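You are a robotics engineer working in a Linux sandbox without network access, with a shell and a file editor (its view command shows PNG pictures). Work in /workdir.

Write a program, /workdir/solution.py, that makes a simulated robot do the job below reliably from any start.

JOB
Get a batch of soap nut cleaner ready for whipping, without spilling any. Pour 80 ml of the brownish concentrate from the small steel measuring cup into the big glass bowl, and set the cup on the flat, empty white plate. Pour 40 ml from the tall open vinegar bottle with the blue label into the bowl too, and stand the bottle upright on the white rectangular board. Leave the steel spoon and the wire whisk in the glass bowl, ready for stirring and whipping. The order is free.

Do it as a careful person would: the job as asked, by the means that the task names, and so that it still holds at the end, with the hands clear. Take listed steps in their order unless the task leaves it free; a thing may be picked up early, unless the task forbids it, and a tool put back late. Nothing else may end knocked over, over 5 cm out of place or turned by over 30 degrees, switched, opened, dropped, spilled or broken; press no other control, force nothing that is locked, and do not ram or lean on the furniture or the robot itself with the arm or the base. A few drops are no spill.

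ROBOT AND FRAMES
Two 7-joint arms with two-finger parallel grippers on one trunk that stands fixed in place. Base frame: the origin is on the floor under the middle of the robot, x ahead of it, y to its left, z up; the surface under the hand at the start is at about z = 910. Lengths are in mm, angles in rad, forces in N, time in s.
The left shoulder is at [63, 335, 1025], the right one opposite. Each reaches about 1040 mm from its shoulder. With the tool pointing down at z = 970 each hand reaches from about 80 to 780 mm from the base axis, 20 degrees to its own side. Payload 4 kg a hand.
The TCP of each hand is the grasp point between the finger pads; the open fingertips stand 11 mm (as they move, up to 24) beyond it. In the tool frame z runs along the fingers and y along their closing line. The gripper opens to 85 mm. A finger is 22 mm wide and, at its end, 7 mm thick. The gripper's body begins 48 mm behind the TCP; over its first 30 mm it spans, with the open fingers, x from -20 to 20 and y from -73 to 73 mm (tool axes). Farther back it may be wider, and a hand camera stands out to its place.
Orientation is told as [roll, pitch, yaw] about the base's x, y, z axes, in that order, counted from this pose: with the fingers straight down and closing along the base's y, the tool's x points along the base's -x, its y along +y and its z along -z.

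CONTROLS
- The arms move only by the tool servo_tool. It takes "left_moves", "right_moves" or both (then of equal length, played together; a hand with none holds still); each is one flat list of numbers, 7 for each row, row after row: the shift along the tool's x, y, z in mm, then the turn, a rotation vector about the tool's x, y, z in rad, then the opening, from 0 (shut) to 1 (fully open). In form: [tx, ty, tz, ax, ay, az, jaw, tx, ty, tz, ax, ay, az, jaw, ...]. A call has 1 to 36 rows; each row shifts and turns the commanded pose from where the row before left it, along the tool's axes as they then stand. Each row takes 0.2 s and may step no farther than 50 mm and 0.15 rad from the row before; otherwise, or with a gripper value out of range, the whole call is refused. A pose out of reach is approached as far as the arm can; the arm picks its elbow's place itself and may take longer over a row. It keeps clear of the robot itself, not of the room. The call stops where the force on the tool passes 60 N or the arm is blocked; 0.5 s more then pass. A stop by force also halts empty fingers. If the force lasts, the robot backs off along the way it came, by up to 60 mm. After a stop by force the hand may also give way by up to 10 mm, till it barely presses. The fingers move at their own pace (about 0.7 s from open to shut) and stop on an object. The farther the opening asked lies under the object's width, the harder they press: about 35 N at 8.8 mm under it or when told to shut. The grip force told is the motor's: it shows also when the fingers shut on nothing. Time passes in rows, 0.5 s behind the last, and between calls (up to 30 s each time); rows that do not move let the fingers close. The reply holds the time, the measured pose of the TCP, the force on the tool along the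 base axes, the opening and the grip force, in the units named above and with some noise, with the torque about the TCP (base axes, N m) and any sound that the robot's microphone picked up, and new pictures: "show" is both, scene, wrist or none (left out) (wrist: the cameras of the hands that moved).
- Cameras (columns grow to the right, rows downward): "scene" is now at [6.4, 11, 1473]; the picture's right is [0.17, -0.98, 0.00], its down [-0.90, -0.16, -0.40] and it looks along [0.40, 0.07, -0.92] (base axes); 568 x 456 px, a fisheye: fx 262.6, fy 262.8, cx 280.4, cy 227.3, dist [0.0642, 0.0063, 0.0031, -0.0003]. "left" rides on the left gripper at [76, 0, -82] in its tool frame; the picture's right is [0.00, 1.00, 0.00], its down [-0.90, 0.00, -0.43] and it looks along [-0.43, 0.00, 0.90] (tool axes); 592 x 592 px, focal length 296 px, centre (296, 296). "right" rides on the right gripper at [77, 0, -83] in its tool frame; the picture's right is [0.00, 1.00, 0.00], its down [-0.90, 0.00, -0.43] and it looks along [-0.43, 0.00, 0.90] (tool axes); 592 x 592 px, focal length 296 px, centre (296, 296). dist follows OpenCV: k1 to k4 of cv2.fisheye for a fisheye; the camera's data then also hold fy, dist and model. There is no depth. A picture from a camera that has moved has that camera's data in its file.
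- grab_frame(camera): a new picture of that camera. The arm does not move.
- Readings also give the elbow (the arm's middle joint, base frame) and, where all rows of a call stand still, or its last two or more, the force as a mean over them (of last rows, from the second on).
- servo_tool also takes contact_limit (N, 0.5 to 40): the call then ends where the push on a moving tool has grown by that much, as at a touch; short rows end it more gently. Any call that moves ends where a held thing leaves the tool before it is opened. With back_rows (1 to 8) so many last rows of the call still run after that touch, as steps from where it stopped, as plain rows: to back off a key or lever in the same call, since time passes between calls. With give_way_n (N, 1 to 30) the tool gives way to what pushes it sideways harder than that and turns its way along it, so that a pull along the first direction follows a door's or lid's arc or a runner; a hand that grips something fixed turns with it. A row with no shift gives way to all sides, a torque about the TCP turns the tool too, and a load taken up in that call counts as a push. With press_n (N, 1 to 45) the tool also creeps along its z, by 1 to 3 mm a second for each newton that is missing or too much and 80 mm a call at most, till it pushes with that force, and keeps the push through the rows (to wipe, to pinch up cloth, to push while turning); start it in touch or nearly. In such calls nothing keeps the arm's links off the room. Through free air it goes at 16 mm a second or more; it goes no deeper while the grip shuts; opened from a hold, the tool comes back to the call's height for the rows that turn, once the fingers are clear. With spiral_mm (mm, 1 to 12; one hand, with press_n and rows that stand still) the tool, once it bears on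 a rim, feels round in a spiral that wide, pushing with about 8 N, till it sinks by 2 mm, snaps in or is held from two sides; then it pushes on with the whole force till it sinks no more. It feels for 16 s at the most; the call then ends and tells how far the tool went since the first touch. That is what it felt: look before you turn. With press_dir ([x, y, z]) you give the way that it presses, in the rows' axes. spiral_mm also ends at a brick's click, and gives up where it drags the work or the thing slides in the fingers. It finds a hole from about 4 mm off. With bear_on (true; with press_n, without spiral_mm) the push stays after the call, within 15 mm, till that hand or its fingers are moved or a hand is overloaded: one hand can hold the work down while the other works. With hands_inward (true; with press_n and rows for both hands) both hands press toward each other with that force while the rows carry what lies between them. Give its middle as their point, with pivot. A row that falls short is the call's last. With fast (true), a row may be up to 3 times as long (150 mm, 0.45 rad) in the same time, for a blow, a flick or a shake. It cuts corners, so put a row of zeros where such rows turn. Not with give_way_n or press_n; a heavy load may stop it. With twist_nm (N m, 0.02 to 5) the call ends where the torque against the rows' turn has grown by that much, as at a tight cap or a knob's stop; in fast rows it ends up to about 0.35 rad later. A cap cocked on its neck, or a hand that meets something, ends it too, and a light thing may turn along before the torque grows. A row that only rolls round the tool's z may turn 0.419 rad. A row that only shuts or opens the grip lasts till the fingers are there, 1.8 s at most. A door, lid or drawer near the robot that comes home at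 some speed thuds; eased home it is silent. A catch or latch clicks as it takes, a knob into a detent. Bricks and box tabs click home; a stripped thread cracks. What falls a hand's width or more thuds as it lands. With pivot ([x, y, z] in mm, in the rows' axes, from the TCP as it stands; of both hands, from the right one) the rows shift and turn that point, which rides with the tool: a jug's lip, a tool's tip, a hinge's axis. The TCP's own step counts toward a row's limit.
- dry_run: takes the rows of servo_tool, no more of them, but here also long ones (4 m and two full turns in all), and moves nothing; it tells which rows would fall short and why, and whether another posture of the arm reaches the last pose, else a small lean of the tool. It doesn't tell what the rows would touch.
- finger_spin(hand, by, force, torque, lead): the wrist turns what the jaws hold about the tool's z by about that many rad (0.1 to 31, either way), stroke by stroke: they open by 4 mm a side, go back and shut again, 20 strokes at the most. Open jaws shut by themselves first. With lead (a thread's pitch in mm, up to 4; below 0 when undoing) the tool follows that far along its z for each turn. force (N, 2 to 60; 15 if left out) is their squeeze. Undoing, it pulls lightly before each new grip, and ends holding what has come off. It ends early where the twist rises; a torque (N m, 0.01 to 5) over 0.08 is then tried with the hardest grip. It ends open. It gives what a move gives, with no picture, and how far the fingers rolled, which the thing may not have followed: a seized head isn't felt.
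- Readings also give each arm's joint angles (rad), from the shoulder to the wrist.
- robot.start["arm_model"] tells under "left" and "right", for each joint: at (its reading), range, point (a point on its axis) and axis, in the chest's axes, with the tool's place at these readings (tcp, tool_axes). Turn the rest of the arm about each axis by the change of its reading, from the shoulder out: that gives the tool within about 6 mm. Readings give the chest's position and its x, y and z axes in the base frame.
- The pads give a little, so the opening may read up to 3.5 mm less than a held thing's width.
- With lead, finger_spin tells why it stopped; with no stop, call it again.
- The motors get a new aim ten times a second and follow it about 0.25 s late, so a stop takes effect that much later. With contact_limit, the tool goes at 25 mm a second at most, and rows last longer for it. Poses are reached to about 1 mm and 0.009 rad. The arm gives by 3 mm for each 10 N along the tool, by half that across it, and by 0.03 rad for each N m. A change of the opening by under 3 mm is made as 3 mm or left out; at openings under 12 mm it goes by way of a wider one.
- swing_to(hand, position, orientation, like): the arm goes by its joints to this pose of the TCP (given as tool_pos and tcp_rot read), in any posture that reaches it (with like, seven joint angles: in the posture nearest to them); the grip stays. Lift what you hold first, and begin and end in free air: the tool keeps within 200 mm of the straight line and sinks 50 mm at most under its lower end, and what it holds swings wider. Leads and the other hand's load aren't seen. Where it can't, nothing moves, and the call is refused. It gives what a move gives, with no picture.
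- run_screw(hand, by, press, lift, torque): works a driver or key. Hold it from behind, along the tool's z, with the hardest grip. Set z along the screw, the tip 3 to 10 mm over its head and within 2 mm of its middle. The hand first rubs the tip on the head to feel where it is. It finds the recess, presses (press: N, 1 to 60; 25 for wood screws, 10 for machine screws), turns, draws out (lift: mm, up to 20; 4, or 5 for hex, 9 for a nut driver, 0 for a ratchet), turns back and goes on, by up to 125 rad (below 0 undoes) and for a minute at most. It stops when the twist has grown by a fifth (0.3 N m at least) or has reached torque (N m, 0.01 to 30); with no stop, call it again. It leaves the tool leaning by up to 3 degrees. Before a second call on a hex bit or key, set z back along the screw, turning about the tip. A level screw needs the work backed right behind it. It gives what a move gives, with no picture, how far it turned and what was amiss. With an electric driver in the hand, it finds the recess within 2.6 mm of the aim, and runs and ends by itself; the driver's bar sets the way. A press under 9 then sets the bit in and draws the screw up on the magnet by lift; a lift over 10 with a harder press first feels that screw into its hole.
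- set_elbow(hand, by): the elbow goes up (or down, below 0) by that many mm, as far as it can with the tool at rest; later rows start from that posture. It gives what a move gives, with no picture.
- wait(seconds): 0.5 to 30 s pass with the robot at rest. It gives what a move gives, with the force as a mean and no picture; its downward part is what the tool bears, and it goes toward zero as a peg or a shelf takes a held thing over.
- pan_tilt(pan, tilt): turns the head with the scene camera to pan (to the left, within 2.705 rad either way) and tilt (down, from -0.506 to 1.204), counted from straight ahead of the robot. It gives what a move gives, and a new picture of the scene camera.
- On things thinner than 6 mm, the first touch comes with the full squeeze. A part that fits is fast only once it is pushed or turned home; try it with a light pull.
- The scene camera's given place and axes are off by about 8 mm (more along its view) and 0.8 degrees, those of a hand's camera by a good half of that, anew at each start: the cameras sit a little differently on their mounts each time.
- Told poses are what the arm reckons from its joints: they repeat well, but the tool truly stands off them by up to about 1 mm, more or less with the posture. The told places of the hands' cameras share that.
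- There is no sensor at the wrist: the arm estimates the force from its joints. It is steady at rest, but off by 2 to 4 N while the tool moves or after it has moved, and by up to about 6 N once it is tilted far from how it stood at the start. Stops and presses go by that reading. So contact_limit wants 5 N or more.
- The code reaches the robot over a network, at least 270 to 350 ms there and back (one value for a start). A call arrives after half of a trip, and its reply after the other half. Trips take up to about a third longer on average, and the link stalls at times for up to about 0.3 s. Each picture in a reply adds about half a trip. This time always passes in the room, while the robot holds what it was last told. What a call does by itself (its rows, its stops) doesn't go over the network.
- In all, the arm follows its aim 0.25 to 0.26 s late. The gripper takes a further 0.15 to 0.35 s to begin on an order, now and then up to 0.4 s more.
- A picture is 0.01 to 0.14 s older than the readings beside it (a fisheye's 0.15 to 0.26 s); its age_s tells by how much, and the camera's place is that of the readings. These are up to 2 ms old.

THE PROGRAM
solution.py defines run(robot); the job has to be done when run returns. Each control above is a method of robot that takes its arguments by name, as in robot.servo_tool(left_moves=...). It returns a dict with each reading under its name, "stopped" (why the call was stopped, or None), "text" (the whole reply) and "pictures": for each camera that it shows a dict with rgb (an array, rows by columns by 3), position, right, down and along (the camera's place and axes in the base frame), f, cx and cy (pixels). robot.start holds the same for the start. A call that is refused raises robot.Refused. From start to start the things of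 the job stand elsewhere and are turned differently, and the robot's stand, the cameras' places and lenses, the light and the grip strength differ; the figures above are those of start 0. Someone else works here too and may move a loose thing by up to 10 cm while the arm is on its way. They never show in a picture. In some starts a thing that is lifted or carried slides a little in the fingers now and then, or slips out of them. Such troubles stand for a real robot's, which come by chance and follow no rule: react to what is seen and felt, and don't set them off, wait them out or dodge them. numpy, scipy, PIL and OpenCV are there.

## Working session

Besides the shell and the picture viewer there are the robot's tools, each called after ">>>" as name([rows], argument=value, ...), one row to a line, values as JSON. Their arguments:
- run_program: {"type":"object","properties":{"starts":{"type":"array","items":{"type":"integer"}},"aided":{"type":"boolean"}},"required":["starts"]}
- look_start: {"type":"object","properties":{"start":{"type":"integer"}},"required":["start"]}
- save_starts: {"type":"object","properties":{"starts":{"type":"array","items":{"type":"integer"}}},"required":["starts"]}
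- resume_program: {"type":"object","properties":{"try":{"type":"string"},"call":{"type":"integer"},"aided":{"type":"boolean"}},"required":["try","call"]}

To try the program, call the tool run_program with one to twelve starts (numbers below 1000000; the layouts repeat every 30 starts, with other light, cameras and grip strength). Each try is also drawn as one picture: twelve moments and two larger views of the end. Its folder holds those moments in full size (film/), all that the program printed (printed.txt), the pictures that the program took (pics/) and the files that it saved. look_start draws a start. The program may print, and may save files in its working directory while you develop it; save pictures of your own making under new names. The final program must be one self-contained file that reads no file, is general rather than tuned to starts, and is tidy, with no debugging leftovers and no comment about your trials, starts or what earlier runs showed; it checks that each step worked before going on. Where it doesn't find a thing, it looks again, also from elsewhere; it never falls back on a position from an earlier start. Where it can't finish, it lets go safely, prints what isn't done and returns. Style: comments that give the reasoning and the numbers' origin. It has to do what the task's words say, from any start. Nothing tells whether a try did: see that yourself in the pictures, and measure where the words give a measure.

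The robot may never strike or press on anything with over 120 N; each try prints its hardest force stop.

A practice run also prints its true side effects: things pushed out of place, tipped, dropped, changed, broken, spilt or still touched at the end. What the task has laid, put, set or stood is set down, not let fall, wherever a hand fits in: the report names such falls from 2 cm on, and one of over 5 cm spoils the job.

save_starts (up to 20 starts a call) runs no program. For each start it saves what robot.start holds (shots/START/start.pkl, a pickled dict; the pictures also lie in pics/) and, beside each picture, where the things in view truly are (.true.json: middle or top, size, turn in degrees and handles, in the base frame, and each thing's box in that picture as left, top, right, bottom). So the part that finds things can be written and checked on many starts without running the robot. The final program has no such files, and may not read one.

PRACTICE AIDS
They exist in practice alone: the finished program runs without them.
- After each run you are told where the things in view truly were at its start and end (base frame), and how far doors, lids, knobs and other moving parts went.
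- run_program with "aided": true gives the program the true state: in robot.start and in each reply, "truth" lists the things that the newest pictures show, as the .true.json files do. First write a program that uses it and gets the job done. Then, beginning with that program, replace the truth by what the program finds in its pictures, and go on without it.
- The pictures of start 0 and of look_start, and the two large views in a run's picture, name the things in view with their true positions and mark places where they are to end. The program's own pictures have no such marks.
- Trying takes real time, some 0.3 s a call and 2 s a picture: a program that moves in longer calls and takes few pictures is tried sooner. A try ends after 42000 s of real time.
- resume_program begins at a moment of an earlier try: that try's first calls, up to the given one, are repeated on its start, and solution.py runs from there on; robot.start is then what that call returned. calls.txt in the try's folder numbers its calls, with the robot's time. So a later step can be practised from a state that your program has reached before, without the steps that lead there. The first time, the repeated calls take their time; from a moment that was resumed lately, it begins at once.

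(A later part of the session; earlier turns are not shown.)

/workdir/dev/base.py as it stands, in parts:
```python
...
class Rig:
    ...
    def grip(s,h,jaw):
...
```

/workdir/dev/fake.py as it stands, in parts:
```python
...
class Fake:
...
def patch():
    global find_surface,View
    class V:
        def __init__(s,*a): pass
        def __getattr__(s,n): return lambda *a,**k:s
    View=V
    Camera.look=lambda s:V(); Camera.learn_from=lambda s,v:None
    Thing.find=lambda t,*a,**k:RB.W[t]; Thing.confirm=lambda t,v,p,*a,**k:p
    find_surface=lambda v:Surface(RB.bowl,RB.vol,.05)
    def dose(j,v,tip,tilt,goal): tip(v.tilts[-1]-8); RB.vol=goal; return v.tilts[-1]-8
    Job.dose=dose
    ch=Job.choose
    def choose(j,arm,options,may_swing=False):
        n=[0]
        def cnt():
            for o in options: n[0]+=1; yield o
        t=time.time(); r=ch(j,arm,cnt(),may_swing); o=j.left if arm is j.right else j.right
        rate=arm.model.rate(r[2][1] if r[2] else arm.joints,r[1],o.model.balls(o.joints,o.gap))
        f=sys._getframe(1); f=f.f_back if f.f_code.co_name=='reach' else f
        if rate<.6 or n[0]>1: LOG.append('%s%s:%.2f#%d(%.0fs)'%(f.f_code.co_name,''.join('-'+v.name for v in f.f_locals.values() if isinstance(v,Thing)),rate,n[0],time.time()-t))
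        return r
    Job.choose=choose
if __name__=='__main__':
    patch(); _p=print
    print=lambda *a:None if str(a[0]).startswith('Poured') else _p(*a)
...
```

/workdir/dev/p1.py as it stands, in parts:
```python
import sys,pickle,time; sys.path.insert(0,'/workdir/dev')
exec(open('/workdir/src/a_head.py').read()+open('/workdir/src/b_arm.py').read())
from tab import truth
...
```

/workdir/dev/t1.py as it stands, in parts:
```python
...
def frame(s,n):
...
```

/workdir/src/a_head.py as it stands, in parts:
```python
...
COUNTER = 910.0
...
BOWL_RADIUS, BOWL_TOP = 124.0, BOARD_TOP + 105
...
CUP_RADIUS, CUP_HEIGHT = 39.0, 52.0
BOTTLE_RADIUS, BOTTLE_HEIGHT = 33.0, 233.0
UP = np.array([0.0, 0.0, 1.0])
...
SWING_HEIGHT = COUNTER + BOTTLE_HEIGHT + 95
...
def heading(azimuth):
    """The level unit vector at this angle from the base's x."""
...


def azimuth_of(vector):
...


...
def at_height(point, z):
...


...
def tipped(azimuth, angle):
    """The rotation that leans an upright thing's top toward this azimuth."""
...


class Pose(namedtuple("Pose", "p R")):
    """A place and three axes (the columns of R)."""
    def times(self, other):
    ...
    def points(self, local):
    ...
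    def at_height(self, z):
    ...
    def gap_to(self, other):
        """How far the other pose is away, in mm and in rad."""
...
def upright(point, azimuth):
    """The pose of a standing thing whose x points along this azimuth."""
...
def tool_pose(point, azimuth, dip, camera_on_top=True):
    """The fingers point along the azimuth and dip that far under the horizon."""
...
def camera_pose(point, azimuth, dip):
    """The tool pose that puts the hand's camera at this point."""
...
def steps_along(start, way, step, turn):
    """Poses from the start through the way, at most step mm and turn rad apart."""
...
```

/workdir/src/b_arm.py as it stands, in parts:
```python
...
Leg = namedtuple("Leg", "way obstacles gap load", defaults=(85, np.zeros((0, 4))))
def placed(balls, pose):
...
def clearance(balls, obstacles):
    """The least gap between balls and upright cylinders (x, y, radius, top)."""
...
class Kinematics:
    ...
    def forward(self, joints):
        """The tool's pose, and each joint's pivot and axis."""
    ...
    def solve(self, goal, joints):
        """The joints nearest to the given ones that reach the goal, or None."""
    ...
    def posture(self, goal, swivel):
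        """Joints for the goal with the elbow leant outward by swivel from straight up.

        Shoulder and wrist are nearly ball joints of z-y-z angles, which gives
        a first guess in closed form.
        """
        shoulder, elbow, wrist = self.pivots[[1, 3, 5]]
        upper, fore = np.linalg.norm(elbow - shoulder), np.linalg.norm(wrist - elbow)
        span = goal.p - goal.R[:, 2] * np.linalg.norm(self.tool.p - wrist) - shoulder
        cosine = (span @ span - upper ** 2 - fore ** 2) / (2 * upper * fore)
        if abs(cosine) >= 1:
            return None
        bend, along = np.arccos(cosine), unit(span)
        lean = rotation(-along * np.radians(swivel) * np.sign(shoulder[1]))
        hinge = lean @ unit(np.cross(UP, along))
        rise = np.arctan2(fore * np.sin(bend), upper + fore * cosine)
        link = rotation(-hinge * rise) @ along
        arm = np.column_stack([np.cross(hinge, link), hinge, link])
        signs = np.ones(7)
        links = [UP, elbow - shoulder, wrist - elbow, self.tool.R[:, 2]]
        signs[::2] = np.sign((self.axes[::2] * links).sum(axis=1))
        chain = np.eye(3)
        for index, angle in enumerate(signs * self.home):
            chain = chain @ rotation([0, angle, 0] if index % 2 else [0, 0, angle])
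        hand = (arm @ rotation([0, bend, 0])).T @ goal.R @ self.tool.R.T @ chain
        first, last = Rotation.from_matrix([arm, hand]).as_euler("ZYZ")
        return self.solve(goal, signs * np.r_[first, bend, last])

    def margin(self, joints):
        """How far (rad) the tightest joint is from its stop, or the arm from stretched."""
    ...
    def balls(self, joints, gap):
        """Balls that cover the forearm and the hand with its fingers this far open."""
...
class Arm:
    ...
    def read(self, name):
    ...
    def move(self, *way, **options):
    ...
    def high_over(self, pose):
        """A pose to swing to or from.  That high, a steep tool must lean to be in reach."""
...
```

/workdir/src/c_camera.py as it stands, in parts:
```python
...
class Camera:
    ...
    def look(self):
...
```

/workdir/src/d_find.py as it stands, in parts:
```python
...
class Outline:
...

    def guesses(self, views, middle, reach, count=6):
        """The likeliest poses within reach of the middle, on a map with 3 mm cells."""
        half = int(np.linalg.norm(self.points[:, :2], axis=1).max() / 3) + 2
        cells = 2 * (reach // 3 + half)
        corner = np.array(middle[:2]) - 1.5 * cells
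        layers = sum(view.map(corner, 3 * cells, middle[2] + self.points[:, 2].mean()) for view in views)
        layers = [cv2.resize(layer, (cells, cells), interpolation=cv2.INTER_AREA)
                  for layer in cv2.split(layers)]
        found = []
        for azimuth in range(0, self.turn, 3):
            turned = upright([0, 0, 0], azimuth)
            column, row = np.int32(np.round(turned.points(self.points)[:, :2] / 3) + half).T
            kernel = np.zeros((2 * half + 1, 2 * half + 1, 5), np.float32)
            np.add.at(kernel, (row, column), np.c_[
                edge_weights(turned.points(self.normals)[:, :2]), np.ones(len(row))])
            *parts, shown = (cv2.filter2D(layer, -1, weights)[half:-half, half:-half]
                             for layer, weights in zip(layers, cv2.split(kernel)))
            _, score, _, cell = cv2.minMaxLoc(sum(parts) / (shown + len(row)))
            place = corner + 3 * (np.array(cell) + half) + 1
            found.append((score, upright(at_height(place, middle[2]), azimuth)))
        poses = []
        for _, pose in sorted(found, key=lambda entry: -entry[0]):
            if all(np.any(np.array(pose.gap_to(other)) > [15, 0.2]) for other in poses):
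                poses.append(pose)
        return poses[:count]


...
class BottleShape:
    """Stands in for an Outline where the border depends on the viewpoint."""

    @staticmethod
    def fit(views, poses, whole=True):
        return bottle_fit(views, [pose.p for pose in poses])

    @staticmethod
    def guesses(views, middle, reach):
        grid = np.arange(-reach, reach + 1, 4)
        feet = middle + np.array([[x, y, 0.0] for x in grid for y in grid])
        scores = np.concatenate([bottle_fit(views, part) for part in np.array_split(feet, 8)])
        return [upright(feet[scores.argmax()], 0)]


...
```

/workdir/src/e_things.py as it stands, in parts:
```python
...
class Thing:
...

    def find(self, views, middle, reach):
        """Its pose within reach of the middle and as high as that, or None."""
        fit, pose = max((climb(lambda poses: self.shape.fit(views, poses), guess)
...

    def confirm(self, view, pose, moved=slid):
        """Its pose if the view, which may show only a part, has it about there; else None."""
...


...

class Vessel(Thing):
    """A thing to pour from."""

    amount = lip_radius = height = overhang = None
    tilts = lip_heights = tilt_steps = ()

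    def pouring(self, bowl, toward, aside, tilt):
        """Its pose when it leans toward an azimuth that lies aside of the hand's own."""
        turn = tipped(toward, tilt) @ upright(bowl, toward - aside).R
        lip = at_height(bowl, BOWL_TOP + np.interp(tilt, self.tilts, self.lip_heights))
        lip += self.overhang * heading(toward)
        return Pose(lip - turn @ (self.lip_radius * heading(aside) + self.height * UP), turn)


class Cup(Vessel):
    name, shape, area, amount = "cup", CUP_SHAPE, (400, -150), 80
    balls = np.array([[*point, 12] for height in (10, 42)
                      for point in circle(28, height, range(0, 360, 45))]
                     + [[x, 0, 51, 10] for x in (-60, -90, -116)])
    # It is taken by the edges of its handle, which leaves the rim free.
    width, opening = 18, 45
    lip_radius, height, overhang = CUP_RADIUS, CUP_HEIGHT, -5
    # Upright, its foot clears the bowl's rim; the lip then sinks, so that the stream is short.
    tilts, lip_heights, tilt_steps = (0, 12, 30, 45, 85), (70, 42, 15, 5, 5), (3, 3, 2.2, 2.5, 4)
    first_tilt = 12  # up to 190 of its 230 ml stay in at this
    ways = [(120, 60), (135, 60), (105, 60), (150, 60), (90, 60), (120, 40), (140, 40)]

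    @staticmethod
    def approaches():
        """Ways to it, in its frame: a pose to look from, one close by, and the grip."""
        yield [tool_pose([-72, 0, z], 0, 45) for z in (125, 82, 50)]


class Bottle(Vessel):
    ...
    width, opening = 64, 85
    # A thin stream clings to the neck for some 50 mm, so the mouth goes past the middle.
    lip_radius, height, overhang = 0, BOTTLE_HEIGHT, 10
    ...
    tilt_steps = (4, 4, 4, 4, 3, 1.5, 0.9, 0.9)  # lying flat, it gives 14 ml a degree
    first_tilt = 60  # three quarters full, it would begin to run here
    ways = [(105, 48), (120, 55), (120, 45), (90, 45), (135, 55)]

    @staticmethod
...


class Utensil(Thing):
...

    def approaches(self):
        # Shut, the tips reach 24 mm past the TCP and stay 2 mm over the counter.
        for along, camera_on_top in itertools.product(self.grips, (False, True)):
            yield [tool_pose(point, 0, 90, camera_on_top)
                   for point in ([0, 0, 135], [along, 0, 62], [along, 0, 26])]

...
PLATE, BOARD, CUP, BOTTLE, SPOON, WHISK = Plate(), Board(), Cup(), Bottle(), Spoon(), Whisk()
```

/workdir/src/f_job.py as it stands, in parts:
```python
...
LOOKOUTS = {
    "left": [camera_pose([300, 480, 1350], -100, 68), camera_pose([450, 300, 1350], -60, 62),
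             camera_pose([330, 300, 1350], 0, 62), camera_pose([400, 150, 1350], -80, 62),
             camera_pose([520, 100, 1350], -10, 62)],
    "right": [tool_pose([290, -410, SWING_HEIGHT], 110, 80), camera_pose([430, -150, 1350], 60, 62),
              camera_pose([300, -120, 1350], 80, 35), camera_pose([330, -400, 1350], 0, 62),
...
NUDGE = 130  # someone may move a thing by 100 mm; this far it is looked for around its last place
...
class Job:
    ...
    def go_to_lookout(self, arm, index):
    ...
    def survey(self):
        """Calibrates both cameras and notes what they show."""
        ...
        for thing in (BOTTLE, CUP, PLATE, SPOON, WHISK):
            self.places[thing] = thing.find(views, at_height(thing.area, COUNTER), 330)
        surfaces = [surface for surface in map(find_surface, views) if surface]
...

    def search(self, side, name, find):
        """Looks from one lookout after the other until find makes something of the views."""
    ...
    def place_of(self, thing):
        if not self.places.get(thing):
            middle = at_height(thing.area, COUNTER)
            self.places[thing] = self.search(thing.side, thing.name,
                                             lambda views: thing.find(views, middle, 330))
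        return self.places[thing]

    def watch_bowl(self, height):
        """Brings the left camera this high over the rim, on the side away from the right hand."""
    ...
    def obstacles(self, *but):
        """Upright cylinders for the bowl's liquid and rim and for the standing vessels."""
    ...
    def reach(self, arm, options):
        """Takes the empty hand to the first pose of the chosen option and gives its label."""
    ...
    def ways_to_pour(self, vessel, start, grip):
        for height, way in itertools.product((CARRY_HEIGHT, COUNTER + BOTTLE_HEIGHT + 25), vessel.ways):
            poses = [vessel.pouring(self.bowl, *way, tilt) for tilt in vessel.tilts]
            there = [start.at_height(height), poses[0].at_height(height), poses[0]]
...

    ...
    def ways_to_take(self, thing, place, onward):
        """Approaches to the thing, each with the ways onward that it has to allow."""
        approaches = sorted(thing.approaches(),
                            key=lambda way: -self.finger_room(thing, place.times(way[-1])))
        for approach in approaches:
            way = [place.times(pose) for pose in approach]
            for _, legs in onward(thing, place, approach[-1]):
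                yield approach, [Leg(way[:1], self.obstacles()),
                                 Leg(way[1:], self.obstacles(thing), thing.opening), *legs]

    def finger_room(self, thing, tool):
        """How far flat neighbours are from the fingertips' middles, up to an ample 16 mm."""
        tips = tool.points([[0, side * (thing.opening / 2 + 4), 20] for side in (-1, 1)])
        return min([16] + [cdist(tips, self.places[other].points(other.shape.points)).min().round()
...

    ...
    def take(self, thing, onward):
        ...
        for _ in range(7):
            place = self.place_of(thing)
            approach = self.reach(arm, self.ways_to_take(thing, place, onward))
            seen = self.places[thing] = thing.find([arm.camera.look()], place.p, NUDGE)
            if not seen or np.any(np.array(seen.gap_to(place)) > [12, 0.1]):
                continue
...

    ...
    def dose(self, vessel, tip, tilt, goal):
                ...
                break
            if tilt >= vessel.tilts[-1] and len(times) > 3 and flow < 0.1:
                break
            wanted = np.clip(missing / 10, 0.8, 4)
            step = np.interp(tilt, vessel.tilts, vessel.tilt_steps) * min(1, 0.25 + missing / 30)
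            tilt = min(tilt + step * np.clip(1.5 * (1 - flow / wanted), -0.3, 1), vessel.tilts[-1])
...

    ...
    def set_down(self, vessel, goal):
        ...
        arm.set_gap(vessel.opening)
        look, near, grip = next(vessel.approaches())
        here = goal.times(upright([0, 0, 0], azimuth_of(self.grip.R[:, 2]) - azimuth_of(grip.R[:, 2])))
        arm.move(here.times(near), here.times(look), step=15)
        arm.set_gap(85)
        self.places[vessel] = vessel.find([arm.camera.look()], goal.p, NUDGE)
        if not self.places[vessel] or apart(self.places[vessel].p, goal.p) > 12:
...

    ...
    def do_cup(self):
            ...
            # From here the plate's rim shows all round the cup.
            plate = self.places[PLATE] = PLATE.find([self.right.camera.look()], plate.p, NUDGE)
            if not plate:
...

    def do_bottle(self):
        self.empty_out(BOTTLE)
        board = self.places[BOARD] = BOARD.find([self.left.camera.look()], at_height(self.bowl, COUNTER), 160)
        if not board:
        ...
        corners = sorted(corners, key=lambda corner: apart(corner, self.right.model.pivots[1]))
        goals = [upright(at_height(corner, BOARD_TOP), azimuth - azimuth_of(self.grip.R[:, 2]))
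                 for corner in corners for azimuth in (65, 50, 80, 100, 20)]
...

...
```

```bash
cd /workdir; cat > dev/why.py <<'EOF'
exec(open('/workdir/dev/fake.py').read().split("if __name__=='__main__':\n    patch")[0])
def why(K,q,legs,other):
    if q is None: return 'no posture'
    pose=K.forward(q)[0]; o=[]
    for leg in legs:
        m=(9,);c=(999,);b=999
        for wi,g in enumerate(leg.way):
          for pose in steps_along(pose,[g],40,.15):
            q=K.solve(pose,q)
            if q is None: return ' '.join(o)+' FAIL at %d %s'%(wi,g.p.round())
            B=np.vstack([K.balls(q,leg.gap),placed(leg.load,pose)])
            mm=np.minimum(q-K.low,K.high-q); mm[3]=min(mm[3],q[3]-.3); m=min(m,(mm.min(),mm.argmin(),wi))
            cc=clearance(B,leg.obstacles)
            if cc<c[0]: c=(cc,int(np.argmin([clearance(x[None],leg.obstacles) for x in B])),wi)
            b=min(b,(cdist(B[:,:3],other[:,:3])-B[:,3:]-other[:,3]).min())
        o.append('[m%.2f j%d@%d c%.0f b%d@%d o%.0f]'%(*m,*c,b))
    return ' '.join(o)
def setup(n):
    global RB,LOG
    RB=Fake(n); LOG=[]; j=Job(RB); j.survey(); return j
patch()
EOF
python - <<'EOF'
exec(open('/workdir/dev/why.py').read())
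j=setup(0); K=j.right.model; print(K.low,K.high,j.left.model.low,j.left.model.high)
for side in LOOKOUTS:
    M=j.arms[side].model
    for P in LOOKOUTS[side]: print(side,P.p,[None if (q:=M.posture(P,sw)) is None else round(float(M.margin(q)),2) for sw in (0,15,25,40)])
j.watch_bowl(172); o=j.left.model.balls(j.left.joints,85); j.places[CUP]=None
for lab,legs in list(j.ways_to_take(BOTTLE,j.places[BOTTLE],j.ways_to_pour))[:5]:
    print(why(K,K.posture(j.right.high_over(legs[0].way[0]),35),legs,o))
for lab,legs in list(j.ways_to_take(CUP,RB.W[CUP],j.ways_to_pour))[:7]:
    print(why(K,K.posture(j.right.high_over(legs[0].way[0]),35),legs,o))
j=setup(2); j.go_to_lookout(j.right,0); K=j.left.model; o=j.right.model.balls(j.right.joints,85); j.places[BOTTLE]=upright(at_height(j.bowl,918)+[-108,-138,0],0)
for U in (SPOON,WHISK):
  print(RB.W[U].p,azimuth_of(RB.W[U].R[:,0]),j.bowl)
  for lab,legs in list(j.ways_to_take(U,j.places[U],j.ways_to_lean))[:12:2]:
    print(why(K,K.posture(j.left.high_over(legs[0].way[0]),35),legs,o))
EOF
```

```text
   swing margin right [290.0, -410.0, 1238.0] [-2.01  0.17 -1.78  1.27  0.02  2.    2.15]
   swing margin left [306.9981621365334, 519.6885496956589, 1244.1990323779314] [-1.38  0.37 -0.94  0.97 -0.02  2.17  2.18]
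[-3.05 -2.2  -3.05  0.03 -3.05 -2.04 -3.05] [3.05 2.2  3.05 2.53 3.05 2.04 3.05] [-3.05 -2.2  -3.05  0.03 -3.05 -2.04 -3.05] [3.05 2.2  3.05 2.53 3.05 2.04 3.05]
left [ 307.    519.69 1244.2 ] [-0.17, -0.14, -0.13, -0.14]
left [ 435.49  325.13 1240.57] [0.34, 0.43, 0.45, 0.46]
left [ 300.98  300.   1240.57] [0.01, 0.13, 0.19, 0.26]
left [ 394.96  178.58 1240.57] [0.37, 0.44, 0.47, 0.49]
left [ 491.42  105.04 1240.57] [0.69, 0.63, 0.57, 0.47]
right [ 290. -410. 1238.] [-0.14, 0.03, 0.05, 0.03]
right [ 415.49 -175.13 1240.57] [-0.14, 0.57, 0.61, 0.62]
right [ 304.14  -96.54 1239.32] [-0.17, 0.39, 0.58, 0.66]
right [ 300.98 -400.   1240.57] [-0.17, 0.14, -0.1, 0.27]
right [ 334.82   43.24 1237.66] [-0.0, 0.68, 0.8, 0.81]
[m0.30 j3@0 c101 b14@0 o311] [m0.24 j3@1 c74 b16@1 o199] FAIL at 1 [ 632.  110. 1143.]
[m0.30 j3@0 c101 b14@0 o311] [m0.24 j3@1 c74 b16@1 o199] FAIL at 1 [ 630.  109. 1143.]
[m0.30 j3@0 c101 b14@0 o311] [m0.24 j3@1 c74 b16@1 o199] FAIL at 1 [ 630.  109. 1143.]
[m0.30 j3@0 c101 b14@0 o311] [m0.24 j3@1 c74 b16@1 o199] FAIL at 1 [ 635.  110. 1143.]
[m0.30 j3@0 c101 b14@0 o311] [m0.24 j3@1 c74 b16@1 o199] FAIL at 1 [ 628.  107. 1143.]
[m0.45 j3@0 c159 b16@0 o378] [m0.31 j3@1 c155 b16@0 o383] [m0.37 j3@0 c18 b28@1 o125] [m0.85 j5@3 c15 b30@1 o23]
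[m0.45 j3@0 c159 b16@0 o378] [m0.31 j3@1 c155 b16@0 o383] [m0.37 j3@0 c18 b29@1 o121] [m0.90 j3@3 c-2 b7@3 o45]
[m0.45 j3@0 c159 b16@0 o378] [m0.31 j3@1 c155 b16@0 o383] [m0.37 j3@0 c18 b29@1 o126] [m0.53 j5@3 c14 b29@1 o-2]
[m0.45 j3@0 c159 b16@0 o378] [m0.31 j3@1 c155 b16@0 o383] [m0.37 j3@0 c18 b27@1 o113] [m0.53 j3@0 c8 b7@3 o72]
[m0.45 j3@0 c159 b16@0 o378] [m0.31 j3@1 c155 b16@0 o383] [m0.37 j3@0 c18 b27@1 o115] [m-0.12 j3@3 c15 b30@1 o-22]
[m0.45 j3@0 c159 b16@0 o378] [m0.31 j3@1 c155 b16@0 o383] [m0.37 j3@0 c18 b28@1 o126] [m0.58 j5@3 c14 b29@1 o8]
[m0.45 j3@0 c159 b16@0 o378] [m0.31 j3@1 c155 b16@0 o383] [m-0.04 j3@1 c18 b28@1 o117] [m0.12 j3@0 c14 b29@1 o26]
   swing margin right [290.0, -410.0, 1238.0] [-2.01  0.17 -1.78  1.27  0.02  2.    2.15]
   swing margin left [306.9981621365334, 519.6885496956589, 1244.1990323779314] [-1.38  0.37 -0.93  0.97 -0.02  2.17  2.18]
   swing margin right [290.0, -410.0, 1238.0] [-2.01  0.17 -1.78  1.27  0.02  2.    2.15]
[484. 343. 910.] 82.0 [685. 150. 950.]
[m0.58 j5@0 c107 b15@0 o564] [m0.70 j5@0 c45 b10@1 o607] [m0.18 j3@5 c20 b28@5 o508] [m0.53 j3@0 c27 b16@0 o473]
[m0.58 j5@0 c107 b15@0 o564] [m0.70 j5@0 c45 b10@1 o607] [m0.18 j3@5 c19 b28@5 o528] [m0.53 j3@0 c27 b16@0 o531]
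[m0.58 j5@0 c107 b15@0 o564] [m0.70 j5@0 c45 b10@1 o607] [m0.47 j5@1 c20 b28@5 o542] [m0.77 j3@0 c24 b14@0 o478]
[m0.58 j5@0 c107 b17@0 o611] [m0.70 j5@0 c78 b1@1 o607] [m-0.52 j6@5 c20 b28@5 o508] [m-0.90 j6@0 c27 b14@0 o473]
[m0.58 j5@0 c107 b17@0 o611] [m0.70 j5@0 c78 b1@1 o607] [m-0.03 j6@5 c19 b28@5 o528] [m-0.18 j6@0 c27 b14@0 o531]
[m0.58 j5@0 c107 b17@0 o611] [m0.70 j5@0 c78 b1@1 o607] [m-0.99 j6@5 c20 b28@5 o542] [m-1.36 j6@0 c11 b13@0 o478]
[337. 493. 910.] -85.0 [685. 150. 950.]
[m0.43 j5@0 c319 b17@0 o521] [m-0.07 j0@1 c341 b1@0 o531] [m-0.02 j0@0 c20 b31@5 o434] [m0.72 j0@0 c36 b14@0 o378]
[m0.43 j5@0 c319 b17@0 o521] [m-0.07 j0@1 c341 b1@0 o531] [m-0.02 j0@0 c25 b31@5 o360] [m0.90 j3@0 c34 b14@0 o303]
[m0.43 j5@0 c319 b17@0 o521] [m-0.07 j0@1 c341 b1@0 o531] [m-0.02 j0@0 c19 b31@5 o477] [m0.42 j0@0 c39 b14@0 o413]
[m0.43 j5@0 c276 b10@0 o522] [m-0.07 j0@1 c290 b10@0 o531] [m-0.02 j0@0 c20 b31@5 o434] [m0.56 j6@0 c36 b16@0 o378]
[m0.43 j5@0 c276 b10@0 o522] [m-0.07 j0@1 c290 b10@0 o531] [m-0.02 j0@0 c25 b31@5 o361] [m0.90 j3@0 c21 b13@0 o303]
[m0.43 j5@0 c276 b10@0 o522] [m-0.07 j0@1 c290 b10@0 o531] [m-0.02 j0@0 c19 b31@5 o478] [m0.21 j6@0 c39 b16@0 o413]
```

```bash
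cd /workdir; python - <<'EOF'
s=open('src/b_arm.py').read()
s=s.replace('''        return self.solve(goal, signs * np.r_[first, bend, last])
''','''        twin = first * [1, -1, 1] - np.pi * np.sign(first) * [1, 0, 1]  # the same upper arm
        first = min(first, twin, key=lambda angles: np.abs(angles).max())
        return self.solve(goal, signs * np.r_[first, bend, last])
''')
open('src/b_arm.py','w').write(s)
s=open('src/e_things.py').read()
a=s.index('class Vessel'); b=s.index('class Cup')
s=s[:a]+'''class Vessel(Thing):
    """A thing to pour from.

    Its course lists by tilt the lip's height over the bowl's rim, how far the
    lip is past the bowl's middle, and the most to tilt between two readings.
    """

    amount = lip_radius = height = first_tilt = course = None

    def course_at(self, tilt):
        return [np.interp(tilt, self.course[:, 0], column) for column in self.course.T[1:]]

    def pouring(self, bowl, toward, aside, tilt):
        """Its pose when it leans toward an azimuth that lies aside of its own x."""
        height, overhang, _ = self.course_at(tilt)
        turn = tipped(toward, tilt) @ upright(bowl, toward - aside).R
        lip = at_height(bowl, BOWL_TOP + height) + overhang * heading(toward)
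        return Pose(lip - turn @ (self.lip_radius * heading(aside) + self.height * UP), turn)


'''+s[b:]
s=s.replace('''    lip_radius, height, overhang = CUP_RADIUS, CUP_HEIGHT, -5
''','''    lip_radius, height = CUP_RADIUS, CUP_HEIGHT
''').replace('''    tilts, lip_heights, tilt_steps = (0, 12, 30, 45, 85), (70, 42, 15, 5, 5), (3, 3, 2.2, 2.5, 4)
''','''    course = np.array([(0, 72, -30, 3), (12, 45, -20, 3), (30, 18, -15, 2.2), (45, 10, -15, 2.5),
                       (80, 10, -10, 4)])
''')
a=s.index("    # A thin stream clings"); b=s.index("    first_tilt = 60")
s=s[:a]+'''    lip_radius, height = 0, BOTTLE_HEIGHT
    # Its belly has to clear the rim.  A thin stream clings to the neck for some
    # 50 mm, so the mouth goes to the middle.  Lying flat, it gives 14 ml a degree.
    course = np.array([(0, 253, -150, 4), (30, 230, -75, 4), (45, 175, -45, 4), (60, 128, -20, 4),
                       (76, 84, 0, 3), (84, 63, 5, 1.5), (88, 54, 5, 0.9), (102, 34, 5, 0.9)])
'''+s[b:]
s=s.replace('''    @staticmethod
    def approaches():
        """Ways to it, in its frame: a pose to look from, one close by, and the grip."""
        yield [tool_pose([-72, 0, z], 0, 45) for z in (125, 82, 50)]
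''','''    @staticmethod
    def approaches(place):
        """Its frame, and in that a pose to look from, one close by, and the grip."""
        yield place, [tool_pose([-72, 0, z], 0, 45) for z in (125, 82, 50)]
''').replace('''    def approaches():
        for azimuth in (80, 100, 60, 120, 40):
            yield [tool_pose(height * UP - back * heading(azimuth), azimuth, 22)
                   for back, height in ((135, 195), (55, 145), (0, 100))]
''','''    def approaches(place):
        for azimuth in (80, 100, 60, 120, 40):  # it is round, so its frame may face any way
            yield upright(place.p, azimuth), [tool_pose([x, 0, z], 0, 22)
                                              for x, z in ((-135, 195), (-55, 145), (0, 100))]
''').replace('''    def approaches(self):''','''    def approaches(self, place):''').replace('''            yield [tool_pose(point, 0, 90, camera_on_top)
                   for point in''','''            yield place, [tool_pose(point, 0, 90, camera_on_top)
                          for point in''')
s=s.replace('''    def find(self, views, middle, reach):
        """Its pose within reach of the middle and as high as that, or None."""''','''    def find(self, views, around, reach):
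        """Its pose within reach of the given one and as high as that, or None."""''').replace("guesses(views, middle, reach)","guesses(views, around, reach)")
open('src/e_things.py','w').write(s)
s=open('src/d_find.py').read()
s=s.replace("def guesses(self, views, middle, reach, count=6):","def guesses(self, views, around, reach, count=6):").replace("within reach of the middle, on","within reach of the given one, on").replace("np.array(middle[:2]) - 1.5","around.p[:2] - 1.5").replace("middle[2]","around.p[2]").replace("def guesses(views, middle, reach):","def guesses(views, around, reach):").replace("feet = middle +","feet = around.p +").replace("[upright(feet[scores.argmax()], 0)]","[Pose(feet[scores.argmax()], around.R)]")
open('src/d_find.py','w').write(s)
s=open('src/f_job.py').read()
s=s.replace("thing.find(views, at_height(thing.area, COUNTER), 330)","thing.find_anywhere(views)")
s=s.replace('''            middle = at_height(thing.area, COUNTER)
            self.places[thing] = self.search(thing.side, thing.name,
                                             lambda views: thing.find(views, middle, 330))
''','''            self.places[thing] = self.search(thing.side, thing.name, thing.find_anywhere)
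''')
s=s.replace("for tilt in vessel.tilts]","for tilt in vessel.course[:, 0]]").replace("vessel.tilts[-1]","vessel.course[-1, 0]").replace("np.interp(tilt, vessel.tilts, vessel.tilt_steps)","vessel.course_at(tilt)[2]")
s=s.replace('''        approaches = sorted(thing.approaches(),
                            key=lambda way: -self.finger_room(thing, place.times(way[-1])))
        for approach in approaches:
            way = [place.times(pose) for pose in approach]
            for _, legs in onward(thing, place, approach[-1]):
                yield approach, [Leg(way[:1], self.obstacles()),
                                 Leg(way[1:], self.obstacles(thing), thing.opening), *legs]

    def finger_room(self, thing, tool):''','''        for frame, approach in sorted(thing.approaches(place),
                                      key=lambda option: -self.finger_room(thing, *option)):
            way = [frame.times(pose) for pose in approach]
            there = [Leg(way[:1], self.obstacles()), Leg(way[1:], self.obstacles(thing), thing.opening)]
            for _, legs in onward(thing, frame, approach[-1]):
                yield (frame, approach), there + legs

    def finger_room(self, thing, frame, approach):''').replace("tips = tool.points(","tips = frame.times(approach[-1]).points(\n            ")
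s=s.replace('''            place = self.place_of(thing)
            approach = self.reach(arm, self.ways_to_take(thing, place, onward))
            seen = self.places[thing] = thing.find([arm.camera.look()], place.p, NUDGE)''','''            place, approach = self.reach(arm, self.ways_to_take(thing, self.place_of(thing), onward))
            seen = self.places[thing] = thing.find([arm.camera.look()], place, NUDGE)''')
s=s.replace('''        look, near, grip = next(vessel.approaches())
        here = goal.times(upright([0, 0, 0], azimuth_of(self.grip.R[:, 2]) - azimuth_of(grip.R[:, 2])))
        arm.move(here.times(near), here.times(look), step=15)''','''        _, (look, near, _) = next(vessel.approaches(goal))
        arm.move(goal.times(near), goal.times(look), step=15)''').replace("goal.p, NUDGE)","goal, NUDGE)").replace("plate.p, NUDGE)","plate, NUDGE)").replace("at_height(self.bowl, COUNTER), 160)","\n                                                upright(at_height(self.bowl, COUNTER), 0), 160)").replace("look()], \n","look()],\n").replace("azimuth - azimuth_of(self.grip.R[:, 2]))","azimuth)")
s=s.replace("camera_pose([300, 480, 1350], -100, 68)","camera_pose([330, 480, 1350], -100, 60)").replace("tool_pose([290, -410, SWING_HEIGHT], 110, 80)","camera_pose([320, -380, 1340], 110, 70)")
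open('src/f_job.py','w').write(s)
s=open('src/e_things.py').read()
s=s.replace('''    def confirm(''','''    def find_anywhere(self, views):
        return self.find(views, upright(at_height(self.area, COUNTER), 0), 330)

    def confirm(''')
open('src/e_things.py','w').write(s)
s=open('dev/fake.py').read()
s=s.replace("v.tilts[-1]","v.course[-1,0]").replace("Thing.find=lambda t,*a,**k:RB.W[t]","Thing.find=lambda t,v,around,r:Pose(RB.W[t].p,around.R) if t is BOTTLE else RB.W[t]")
open('dev/fake.py','w').write(s)
EOF
timeout 280 python dev/fake.py "range(15)" > v/f1.txt & timeout 280 python dev/fake.py "range(15,30)" > v/f2.txt; wait; cat v/f1.txt v/f2.txt | grep -v "swing margin" | uniq -c | cut -c5-200; grep -h "swing margin" v/f?.txt | cut -c1-60 | sort | uniq -c
```

```text
      2    swing margin left [334.3731480817159, 504.8013552103315, 
      2    swing margin right [335.03816736236934, -421.317025258089Traceback (most recent call last):
  File "/workdir/dev/fake.py", line 59, in <module>
    RB=Fake(n); LOG=[]; run(RB); print(n,'t=%.0f'%RB.t,*LOG)
                        ~~~^^^^
  File "/workdir/src/f_job.py", line 405, in run
    if attempt(undone[thing]):
       ~~~~~~~^^^^^^^^^^^^^^^
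  File "/workdir/src/f_job.py", line 395, in attempt
    action(*arguments)
    ~~~~~~^^^^^^^^^^^^
  File "/workdir/src/f_job.py", line 332, in do_cup
    self.empty_out(CUP)
    ~~~~~~~~~~~~~~^^^^^
  File "/workdir/src/f_job.py", line 324, in empty_out
    self.take(vessel, self.ways_to_pour)
    ~~~~~~~~~^^^^^^^^^^^^^^^^^^^^^^^^^^^
  File "/workdir/src/f_job.py", line 199, in take
    arm.set_gap(0)
    ~~~~~~~~~~~^^^
  File "/workdir/src/b_arm.py", line 211, in set_gap
    self.play([[0, 0, 0, 0, 0, 0, self.opening]] * 3)
    ~~~~~~~~~^^^^^^^^^^^^^^^^^^^^^^^^^^^^^^^^^^^^^^^^
  File "/workdir/src/b_arm.py", line 163, in play
    self.readings.update(self.robot.servo_tool(**{f"{self.side}_moves": moves}, **options))
                         ~~~~~~~~~~~~~~~~~~~~~^^^^^^^^^^^^^^^^^^^^^^^^^^^^^^^^^^^^^^^^^^^^
  File "/workdir/dev/fake.py", line 27, in servo_tool
    t=min([t for t in(CUP,BOTTLE,SPOON,WHISK) if t.side==k],key=lambda t:min(s.W[t].times(a[-1]).gap_to(P)[0] for a in t.approaches())); s.held=(k,t,P.inverse().times(s.W[t])); s.g[k]=t.width
  File "/workdir/dev/fake.py", line 27, in <lambda>
    t=min([t for t in(CUP,BOTTLE,SPOON,WHISK) if t.side==k],key=lambda t:min(s.W[t].times(a[-1]).gap_to(P)[0] for a in t.approaches())); s.held=(k,t,P.inverse().times(s.W[t])); s.g[k]=t.width
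                                                                                                                       ~~~~~~~~~~~~^^
TypeError: Cup.approaches() missing 1 required positional argument: 'place'
Traceback (most recent call last):
  File "/workdir/dev/fake.py", line 59, in <module>
    RB=Fake(n); LOG=[]; run(RB); print(n,'t=%.0f'%RB.t,*LOG)
                        ~~~^^^^
  File "/workdir/src/f_job.py", line 405, in run
    if attempt(undone[thing]):
       ~~~~~~~^^^^^^^^^^^^^^^
  File "/workdir/src/f_job.py", line 395, in attempt
    action(*arguments)
    ~~~~~~^^^^^^^^^^^^
  File "/workdir/src/f_job.py", line 332, in do_cup
    self.empty_out(CUP)
    ~~~~~~~~~~~~~~^^^^^
  File "/workdir/src/f_job.py", line 324, in empty_out
    self.take(vessel, self.ways_to_pour)
    ~~~~~~~~~^^^^^^^^^^^^^^^^^^^^^^^^^^^
  File "/workdir/src/f_job.py", line 199, in take
    arm.set_gap(0)
    ~~~~~~~~~~~^^^
  File "/workdir/src/b_arm.py", line 211, in set_gap
    self.play([[0, 0, 0, 0, 0, 0, self.opening]] * 3)
    ~~~~~~~~~^^^^^^^^^^^^^^^^^^^^^^^^^^^^^^^^^^^^^^^^
  File "/workdir/src/b_arm.py", line 163, in play
    self.readings.update(self.robot.servo_tool(**{f"{self.side}_moves": moves}, **options))
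                         ~~~~~~~~~~~~~~~~~~~~~^^^^^^^^^^^^^^^^^^^^^^^^^^^^^^^^^^^^^^^^^^^^
  File "/workdir/dev/fake.py", line 27, in servo_tool
    t=min([t for t in(CUP,BOTTLE,SPOON,WHISK) if t.side==k],key=lambda t:min(s.W[t].times(a[-1]).gap_to(P)[0] for a in t.approaches())); s.held=(k,t,P.inverse().times(s.W[t])); s.g[k]=t.width
  File "/workdir/dev/fake.py", line 27, in <lambda>
    t=min([t for t in(CUP,BOTTLE,SPOON,WHISK) if t.side==k],key=lambda t:min(s.W[t].times(a[-1]).gap_to(P)[0] for a in t.approaches())); s.held=(k,t,P.inverse().times(s.W[t])); s.g[k]=t.width
                                                                                                                       ~~~~~~~~~~~~^^
TypeError: Cup.approaches() missing 1 required positional argument: 'place'
```

```bash
cd /workdir; python - <<'EOF'
s=open('dev/fake.py').read()
s=s.replace("min(s.W[t].times(a[-1]).gap_to(P)[0] for a in t.approaches()))","min(f.times(a[-1]).gap_to(P)[0] for f,a in t.approaches(s.W[t])))")
open('dev/fake.py','w').write(s)
EOF
cat > dev/allfake.sh <<'EOF'
cd /workdir; export OMP_NUM_THREADS=1 OPENBLAS_NUM_THREADS=1
timeout 500 python dev/fake.py "range(15)" $1 > v/f1.txt 2>&1 & timeout 500 python dev/fake.py "range(15,30)" $1 > v/f2.txt 2>&1; wait; cat v/f1.txt v/f2.txt | grep -v "swing margin" | uniq -c | cut -c7-200|head -70; grep -h "swing margin" v/f?.txt | sed 's/\(\.[0-9]\)[0-9]*/\1/g' | sort | uniq -c
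EOF
bash dev/allfake.sh
```

```text
1    unreachable right [ 270.72 -446.16 1238.  ] [ 1.17  0.08  2.63  1.6  -0.68  2.12  2.14]
1 Trouble: the right arm ended 31 mm short (blocked).
1    unreachable right [ 270.72 -446.16 1238.  ] [ 1.17  0.08  2.63  1.6  -0.68  2.12  2.14]
1 Trouble: the right arm ended 31 mm short (blocked).
1    unreachable right [ 270.72 -446.16 1238.  ] [ 1.17  0.08  2.63  1.6  -0.68  2.12  2.14]
1 Trouble: the right arm ended 31 mm short (blocked).
1    unreachable right [ 270.72 -446.16 1238.  ] [ 1.17  0.08  2.63  1.6  -0.68  2.12  2.14]
1 Trouble: the right arm ended 31 mm short (blocked).
1    unreachable right [ 270.72 -446.16 1238.  ] [ 1.17  0.08  2.63  1.6  -0.68  2.12  2.14]
1 Trouble: the right arm ended 31 mm short (blocked).
1    unreachable right [ 270.72 -446.16 1238.  ] [ 1.17  0.08  2.63  1.6  -0.68  2.12  2.14]
1 Trouble: the right arm ended 31 mm short (blocked).
1    unreachable right [ 270.72 -446.16 1238.  ] [ 1.17  0.08  2.63  1.6  -0.68  2.12  2.14]
1 Trouble: the right arm ended 31 mm short (blocked).
1    unreachable right [ 270.72 -446.16 1238.  ] [ 1.17  0.08  2.63  1.6  -0.68  2.12  2.14]
1 Trouble: the right arm ended 31 mm short (blocked).
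1    unreachable right [ 270.72 -446.16 1238.  ] [ 1.17  0.08  2.63  1.6  -0.68  2.12  2.14]
1 Trouble: the right arm ended 31 mm short (blocked).
1    unreachable right [ 270.72 -446.16 1238.  ] [ 1.17  0.08  2.63  1.6  -0.68  2.12  2.14]
1 Trouble: the right arm ended 31 mm short (blocked).
1 Not done: the bottle is not in its place.
1 Not done: the spoon is not in its place.
1 Not done: the whisk is not in its place.
1 Not done: only 0 of 40 ml came from the bottle.
1 0 t=95 take-cup:0.55#14(1s) pour-cup:0.55#14(0s) stand-cup:0.90#3(0s) take-bottle:0.68#11(1s) take-bottle:0.68#11(1s) take-bottle:0.68#11(1s)
1 1 t=204 take-cup:0.42#14(0s) pour-cup:0.55#14(0s) stand-cup:1.00#3(0s) take-bottle:0.68#31(0s) stand-bottle:1.00#3(0s) take-whisk:0.37#36(1s)
1 2 t=205 take-cup:0.55#14(1s) pour-cup:0.55#14(0s)
1 3 t=209 take-cup:0.55#14(1s) pour-cup:0.55#14(0s) take-bottle:0.68#11(0s)
1    unreachable right [ 623.31  -54.46 1078.16] [ 3.09 -0.38  2.55  1.57  0.24  0.6   0.61]
1    unreachable right [ 621.34  -51.04 1082.13] [ 3.17 -0.36  2.61  1.56  0.32  0.61  0.55]
1 Trouble: the right arm ended 23 mm short (blocked).
2 Trouble: the right arm has no safe way.
1 Not done: the cup is not in its place.
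1 Not done: only 0 of 80 ml came from the cup.
1 4 t=199 take-cup:0.55#14(1s) pour-cup:0.55#14(0s) take-bottle:0.68#11(1s)
1 5 t=202 take-cup:0.42#14(0s) pour-cup:0.55#14(0s) stand-cup:0.60#12(0s) take-whisk:0.38#36(1s)
1 6 t=203 take-cup:0.55#14(1s) pour-cup:0.55#14(0s) take-bottle:0.68#11(0s) take-spoon:1.00#5(0s) do_utensil-spoon:1.00#5(0s)
1    unreachable right [ 623.31  -54.46 1078.16] [ 3.09 -0.38  2.55  1.57  0.24  0.6   0.61]
1    unreachable right [ 621.34  -51.04 1082.13] [ 3.17 -0.36  2.61  1.56  0.32  0.61  0.55]
1 Trouble: the right arm ended 23 mm short (blocked).
2 Trouble: the right arm has no safe way.
1 Not done: the cup is not in its place.
1 Not done: only 0 of 80 ml came from the cup.
1 7 t=195 take-cup:0.55#14(1s) pour-cup:0.55#14(0s) take-bottle:0.68#11(0s)
1    unreachable right [ 623.31  -54.46 1078.16] [ 3.09 -0.38  2.55  1.57  0.24  0.6   0.61]
1    unreachable right [ 621.34  -51.04 1082.13] [ 3.17 -0.36  2.61  1.56  0.32  0.61  0.55]
1 Trouble: the right arm ended 23 mm short (blocked).
2 Trouble: the right arm has no safe way.
1 Not done: the cup is not in its place.
1 Not done: only 0 of 80 ml came from the cup.
1 8 t=196 take-cup:0.55#14(1s) pour-cup:0.55#14(0s) take-spoon:1.00#9(1s) do_utensil-spoon:1.00#3(0s)
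1    unreachable right [ 249.72 -523.16 1238.  ] [ 1.   -0.14  2.38  1.43 -0.58  2.07  2.07]
1 Trouble: the right arm ended 31 mm short (blocked).
1    unreachable right [ 249.72 -523.16 1238.  ] [ 1.   -0.14  2.38  1.43 -0.58  2.07  2.07]
1 Trouble: the right arm ended 31 mm short (blocked).
1    unreachable right [ 249.72 -523.16 1238.  ] [ 1.   -0.14  2.38  1.43 -0.58  2.07  2.07]
1 Trouble: the right arm ended 31 mm short (blocked).
1    unreachable right [ 249.72 -523.16 1238.  ] [ 1.   -0.14  2.38  1.43 -0.58  2.07  2.07]
1 Trouble: the right arm ended 31 mm short (blocked).
1    unreachable right [ 249.72 -523.16 1238.  ] [ 1.   -0.14  2.38  1.43 -0.58  2.07  2.07]
1 Trouble: the right arm ended 31 mm short (blocked).
1    unreachable right [ 249.72 -523.16 1238.  ] [ 1.   -0.14  2.38  1.43 -0.58  2.07  2.07]
1 Trouble: the right arm ended 31 mm short (blocked).
1    unreachable right [ 249.72 -523.16 1238.  ] [ 1.   -0.14  2.38  1.43 -0.58  2.07  2.07]
1 Trouble: the right arm ended 31 mm short (blocked).
1    unreachable right [ 249.72 -523.16 1238.  ] [ 1.   -0.14  2.38  1.43 -0.58  2.07  2.07]
1 Trouble: the right arm ended 31 mm short (blocked).
1    unreachable right [ 249.72 -523.16 1238.  ] [ 1.   -0.14  2.38  1.43 -0.58  2.07  2.07]
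1 Trouble: the right arm ended 31 mm short (blocked).
1    unreachable right [ 249.72 -523.16 1238.  ] [ 1.   -0.14  2.38  1.43 -0.58  2.07  2.07]
      6    swing margin left [334.3, 504.8, 1239.6] [-1.2  0.4 -0.8   0.9 -0.1  2.2  2.1]
     54    swing margin left [334.3, 504.8, 1239.6] [-1.2  0.4 -0.8  0.9 -0.1  2.2  2.1]
      3    swing margin right [335.0, -421.3, 1235.6] [-1.3  0.3 -1.2   1.1 -0.0  2.0  2.0]
     51    swing margin right [335.0, -421.3, 1235.6] [-1.3  0.3 -1.2  1.1 -0.0  2.0  2.0]
```

```bash
cd /workdir; python - <<'EOF' | grep -v "swing margin"
exec(open('/workdir/dev/why.py').read())
for n in (4,2):
  j=setup(n); K=j.right.model; print(j.bowl)
  j.watch_bowl(172); o=j.left.model.balls(j.left.joints,85)
  for lab,legs in list(j.ways_to_take(CUP,RB.W[CUP],j.ways_to_pour))[:3]:
    for sw in (20,35,50,65):
      print(sw,why(K,K.posture(j.right.high_over(legs[0].way[0]),sw),legs,o))
  for lab,legs in list(j.ways_to_take(BOTTLE,j.places[BOTTLE],j.ways_to_pour))[:3]:
    for sw in (35,50): print(sw,why(K,K.posture(j.right.high_over(legs[0].way[0]),sw),legs,o))
for side,P in (('left',camera_pose([380,450,1350],-70,62)),('left',camera_pose([350,430,1335],-90,75)),('left',camera_pose([380,450,1335],-100,72)),('left',camera_pose([350,450,1340],-20,70)),('left',camera_pose([320,400,1340],10,62)),('right',camera_pose([370,-360,1335],110,75)),('right',camera_pose([370,-380,1335],100,72))):
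    M=j.arms[side].model; print(side,P.p,[None if (q:=M.posture(P,sw)) is None else round(float(M.margin(q)),2) for sw in (0,15,25,40,55)])
EOF
```

```text
[635.  50. 950.]
20 [m0.43 j3@0 c61 b16@0 o377] [m0.30 j3@1 c133 b16@0 o383] [m0.32 j0@1 c16 b25@1 o148] [m-1.03 j0@3 c8 b30@1 o25]
35 [m0.43 j3@0 c61 b16@0 o377] [m0.30 j3@1 c133 b16@0 o383] [m0.35 j0@1 c16 b25@1 o148] [m-0.99 j0@3 c8 b30@1 o25]
50 [m0.43 j3@0 c61 b16@0 o377] [m0.30 j3@1 c132 b16@0 o383] [m0.35 j3@0 c16 b25@1 o148] [m-0.92 j0@3 c8 b30@1 o25]
65 [m0.43 j3@0 c61 b16@0 o377] [m0.30 j3@1 c132 b16@0 o383] [m0.35 j3@0 c16 b25@1 o148] [m-0.81 j0@3 c8 b30@1 o25]
20 [m0.43 j3@0 c61 b16@0 o377] [m0.30 j3@1 c133 b16@0 o383] [m0.26 j0@1 c16 b25@1 o142] [m-1.01 j0@3 c8 b29@1 o47]
35 [m0.43 j3@0 c61 b16@0 o377] [m0.30 j3@1 c133 b16@0 o383] [m0.29 j0@1 c16 b25@1 o142] [m-0.94 j0@3 c8 b29@1 o47]
50 [m0.43 j3@0 c61 b16@0 o377] [m0.30 j3@1 c132 b16@0 o383] [m0.33 j0@1 c16 b25@1 o142] [m-0.80 j0@3 c8 b29@1 o47]
65 [m0.43 j3@0 c61 b16@0 o377] [m0.30 j3@1 c132 b16@0 o383] [m0.35 j3@0 c16 b25@1 o142] [m-0.63 j0@3 c8 b29@1 o47]
20 [m0.43 j3@0 c61 b16@0 o377] [m0.30 j3@1 c133 b16@0 o383] [m0.26 j0@1 c14 b25@1 o148] [m-1.05 j0@3 c8 b29@1 o11]
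35 [m0.43 j3@0 c61 b16@0 o377] [m0.30 j3@1 c133 b16@0 o383] [m0.28 j0@1 c14 b25@1 o148] [m-1.04 j0@3 c8 b29@1 o11]
50 [m0.43 j3@0 c61 b16@0 o377] [m0.30 j3@1 c132 b16@0 o383] [m0.33 j0@1 c14 b25@1 o148] [m-1.01 j0@3 c8 b29@1 o11]
65 [m0.43 j3@0 c61 b16@0 o377] [m0.30 j3@1 c132 b16@0 o383] [m0.35 j3@0 c14 b25@1 o148] [m-0.94 j0@3 c8 b29@1 o11]
35 [m0.28 j3@0 c101 b16@0 o336] [m0.12 j3@1 c45 b4@1 o223] [m0.16 j3@0 c18 b24@1 o176] [m-1.06 j0@6 c10 b14@4 o103]
50 [m0.28 j3@0 c101 b16@0 o336] [m0.12 j3@1 c44 b4@1 o223] [m0.16 j3@0 c18 b24@1 o176] [m-1.01 j0@6 c10 b14@4 o103]
35 [m0.28 j3@0 c101 b16@0 o336] [m0.12 j3@1 c45 b4@1 o223] [m0.16 j3@0 c18 b24@1 o167] [m-1.32 j0@6 c8 b14@4 o113]
50 [m0.28 j3@0 c101 b16@0 o336] [m0.12 j3@1 c44 b4@1 o223] [m0.16 j3@0 c18 b24@1 o167] [m-1.31 j0@6 c8 b14@4 o113]
35 [m0.28 j3@0 c101 b16@0 o336] [m0.12 j3@1 c45 b4@1 o223] [m0.16 j3@0 c18 b24@1 o167] [m-0.91 j0@6 c11 b14@4 o112]
50 [m0.28 j3@0 c101 b16@0 o336] [m0.12 j3@1 c44 b4@1 o223] [m0.16 j3@0 c18 b24@1 o167] [m-0.84 j0@6 c11 b14@4 o112]
[685. 150. 950.]
20 [m0.57 j3@0 c61 b16@0 o378] [m0.44 j3@1 c230 b13@1 o383] [m0.49 j3@0 c18 b31@1 o148] [m0.75 j3@3 c8 b30@1 o25]
35 [m0.57 j3@0 c61 b16@0 o378] [m0.44 j3@1 c230 b13@1 o383] [m0.49 j3@0 c18 b31@1 o148] [m0.75 j3@3 c8 b30@1 o25]
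50 [m0.57 j3@0 c61 b16@0 o378] [m0.44 j3@1 c230 b13@1 o383] [m0.49 j3@0 c18 b31@1 o148] [m0.75 j3@3 c8 b30@1 o25]
65 [m0.57 j3@0 c61 b16@0 o378] [m0.45 j3@1 c230 b13@1 o383] [m0.49 j3@0 c18 b31@1 o148] [m0.72 j5@3 c8 b30@1 o25]
20 [m0.57 j3@0 c61 b16@0 o378] [m0.44 j3@1 c230 b13@1 o383] [m0.47 j3@1 c18 b28@1 o142] [m0.54 j3@0 c8 b29@1 o47]
35 [m0.57 j3@0 c61 b16@0 o378] [m0.44 j3@1 c230 b13@1 o383] [m0.46 j3@1 c18 b28@1 o142] [m0.54 j3@0 c8 b29@1 o47]
50 [m0.57 j3@0 c61 b16@0 o378] [m0.44 j3@1 c230 b13@1 o383] [m0.46 j3@1 c18 b28@1 o142] [m0.54 j3@0 c8 b29@1 o47]
65 [m0.57 j3@0 c61 b16@0 o378] [m0.45 j3@1 c230 b13@1 o383] [m0.46 j3@1 c18 b28@1 o142] [m0.54 j3@0 c8 b29@1 o47]
20 [m0.57 j3@0 c61 b16@0 o378] [m0.44 j3@1 c230 b13@1 o383] [m0.49 j3@0 c18 b29@1 o148] [m0.25 j3@3 c8 b29@1 o11]
35 [m0.57 j3@0 c61 b16@0 o378] [m0.44 j3@1 c230 b13@1 o383] [m0.49 j3@0 c18 b29@1 o148] [m0.25 j3@3 c8 b29@1 o11]
50 [m0.57 j3@0 c61 b16@0 o378] [m0.44 j3@1 c230 b13@1 o383] [m0.49 j3@0 c18 b29@1 o148] [m0.24 j3@3 c8 b29@1 o11]
65 [m0.57 j3@0 c61 b16@0 o378] [m0.45 j3@1 c230 b13@1 o383] [m0.49 j3@0 c18 b29@1 o148] [m0.24 j3@3 c8 b29@1 o11]
35 [m0.48 j3@0 c101 b14@0 o180] [m0.51 j3@0 c111 b23@1 o121] [m0.74 j3@0 c18 b27@1 o62] [m0.68 j3@6 c10 b14@4 o103]
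50 [m0.48 j3@0 c101 b16@0 o180] [m0.51 j3@0 c111 b23@1 o121] [m0.74 j3@0 c18 b27@1 o62] [m0.66 j3@6 c10 b14@4 o103]
35 [m0.48 j3@0 c101 b14@0 o180] [m0.51 j3@0 c111 b23@1 o121] [m0.74 j3@0 c18 b27@1 o49] [m0.76 j3@0 c8 b14@4 o113]
50 [m0.48 j3@0 c101 b16@0 o180] [m0.51 j3@0 c111 b23@1 o121] [m0.74 j3@0 c18 b27@1 o49] [m0.75 j3@0 c8 b14@4 o113]
35 [m0.48 j3@0 c101 b14@0 o180] [m0.51 j3@0 c111 b23@1 o121] [m0.52 j3@1 c18 b27@1 o49] [m0.49 j3@0 c11 b14@4 o112]
50 [m0.48 j3@0 c101 b16@0 o180] [m0.51 j3@0 c111 b23@1 o121] [m0.52 j3@1 c18 b27@1 o49] [m0.48 j3@0 c11 b14@4 o112]
left [ 370.07  477.27 1240.57] [0.03, 0.1, 0.13, 0.15, 0.16]
left [ 350.    482.89 1234.9 ] [0.01, 0.04, 0.04, 0.03, 0.0]
left [ 388.26  496.86 1232.27] [-0.08, -0.06, -0.05, -0.06, -0.09]
left [ 308.68  465.04 1235.67] [0.32, 0.38, 0.39, 0.4, 0.37]
left [ 291.42  394.96 1230.57] [0.59, 0.6, 0.59, 0.54, 0.46]
right [ 388.09 -409.7  1234.9 ] [-0.02, 0.01, 0.01, -0.01, -0.04]
right [ 378.26 -426.86 1232.27] [-0.01, 0.03, 0.04, 0.03, 0.0]
```

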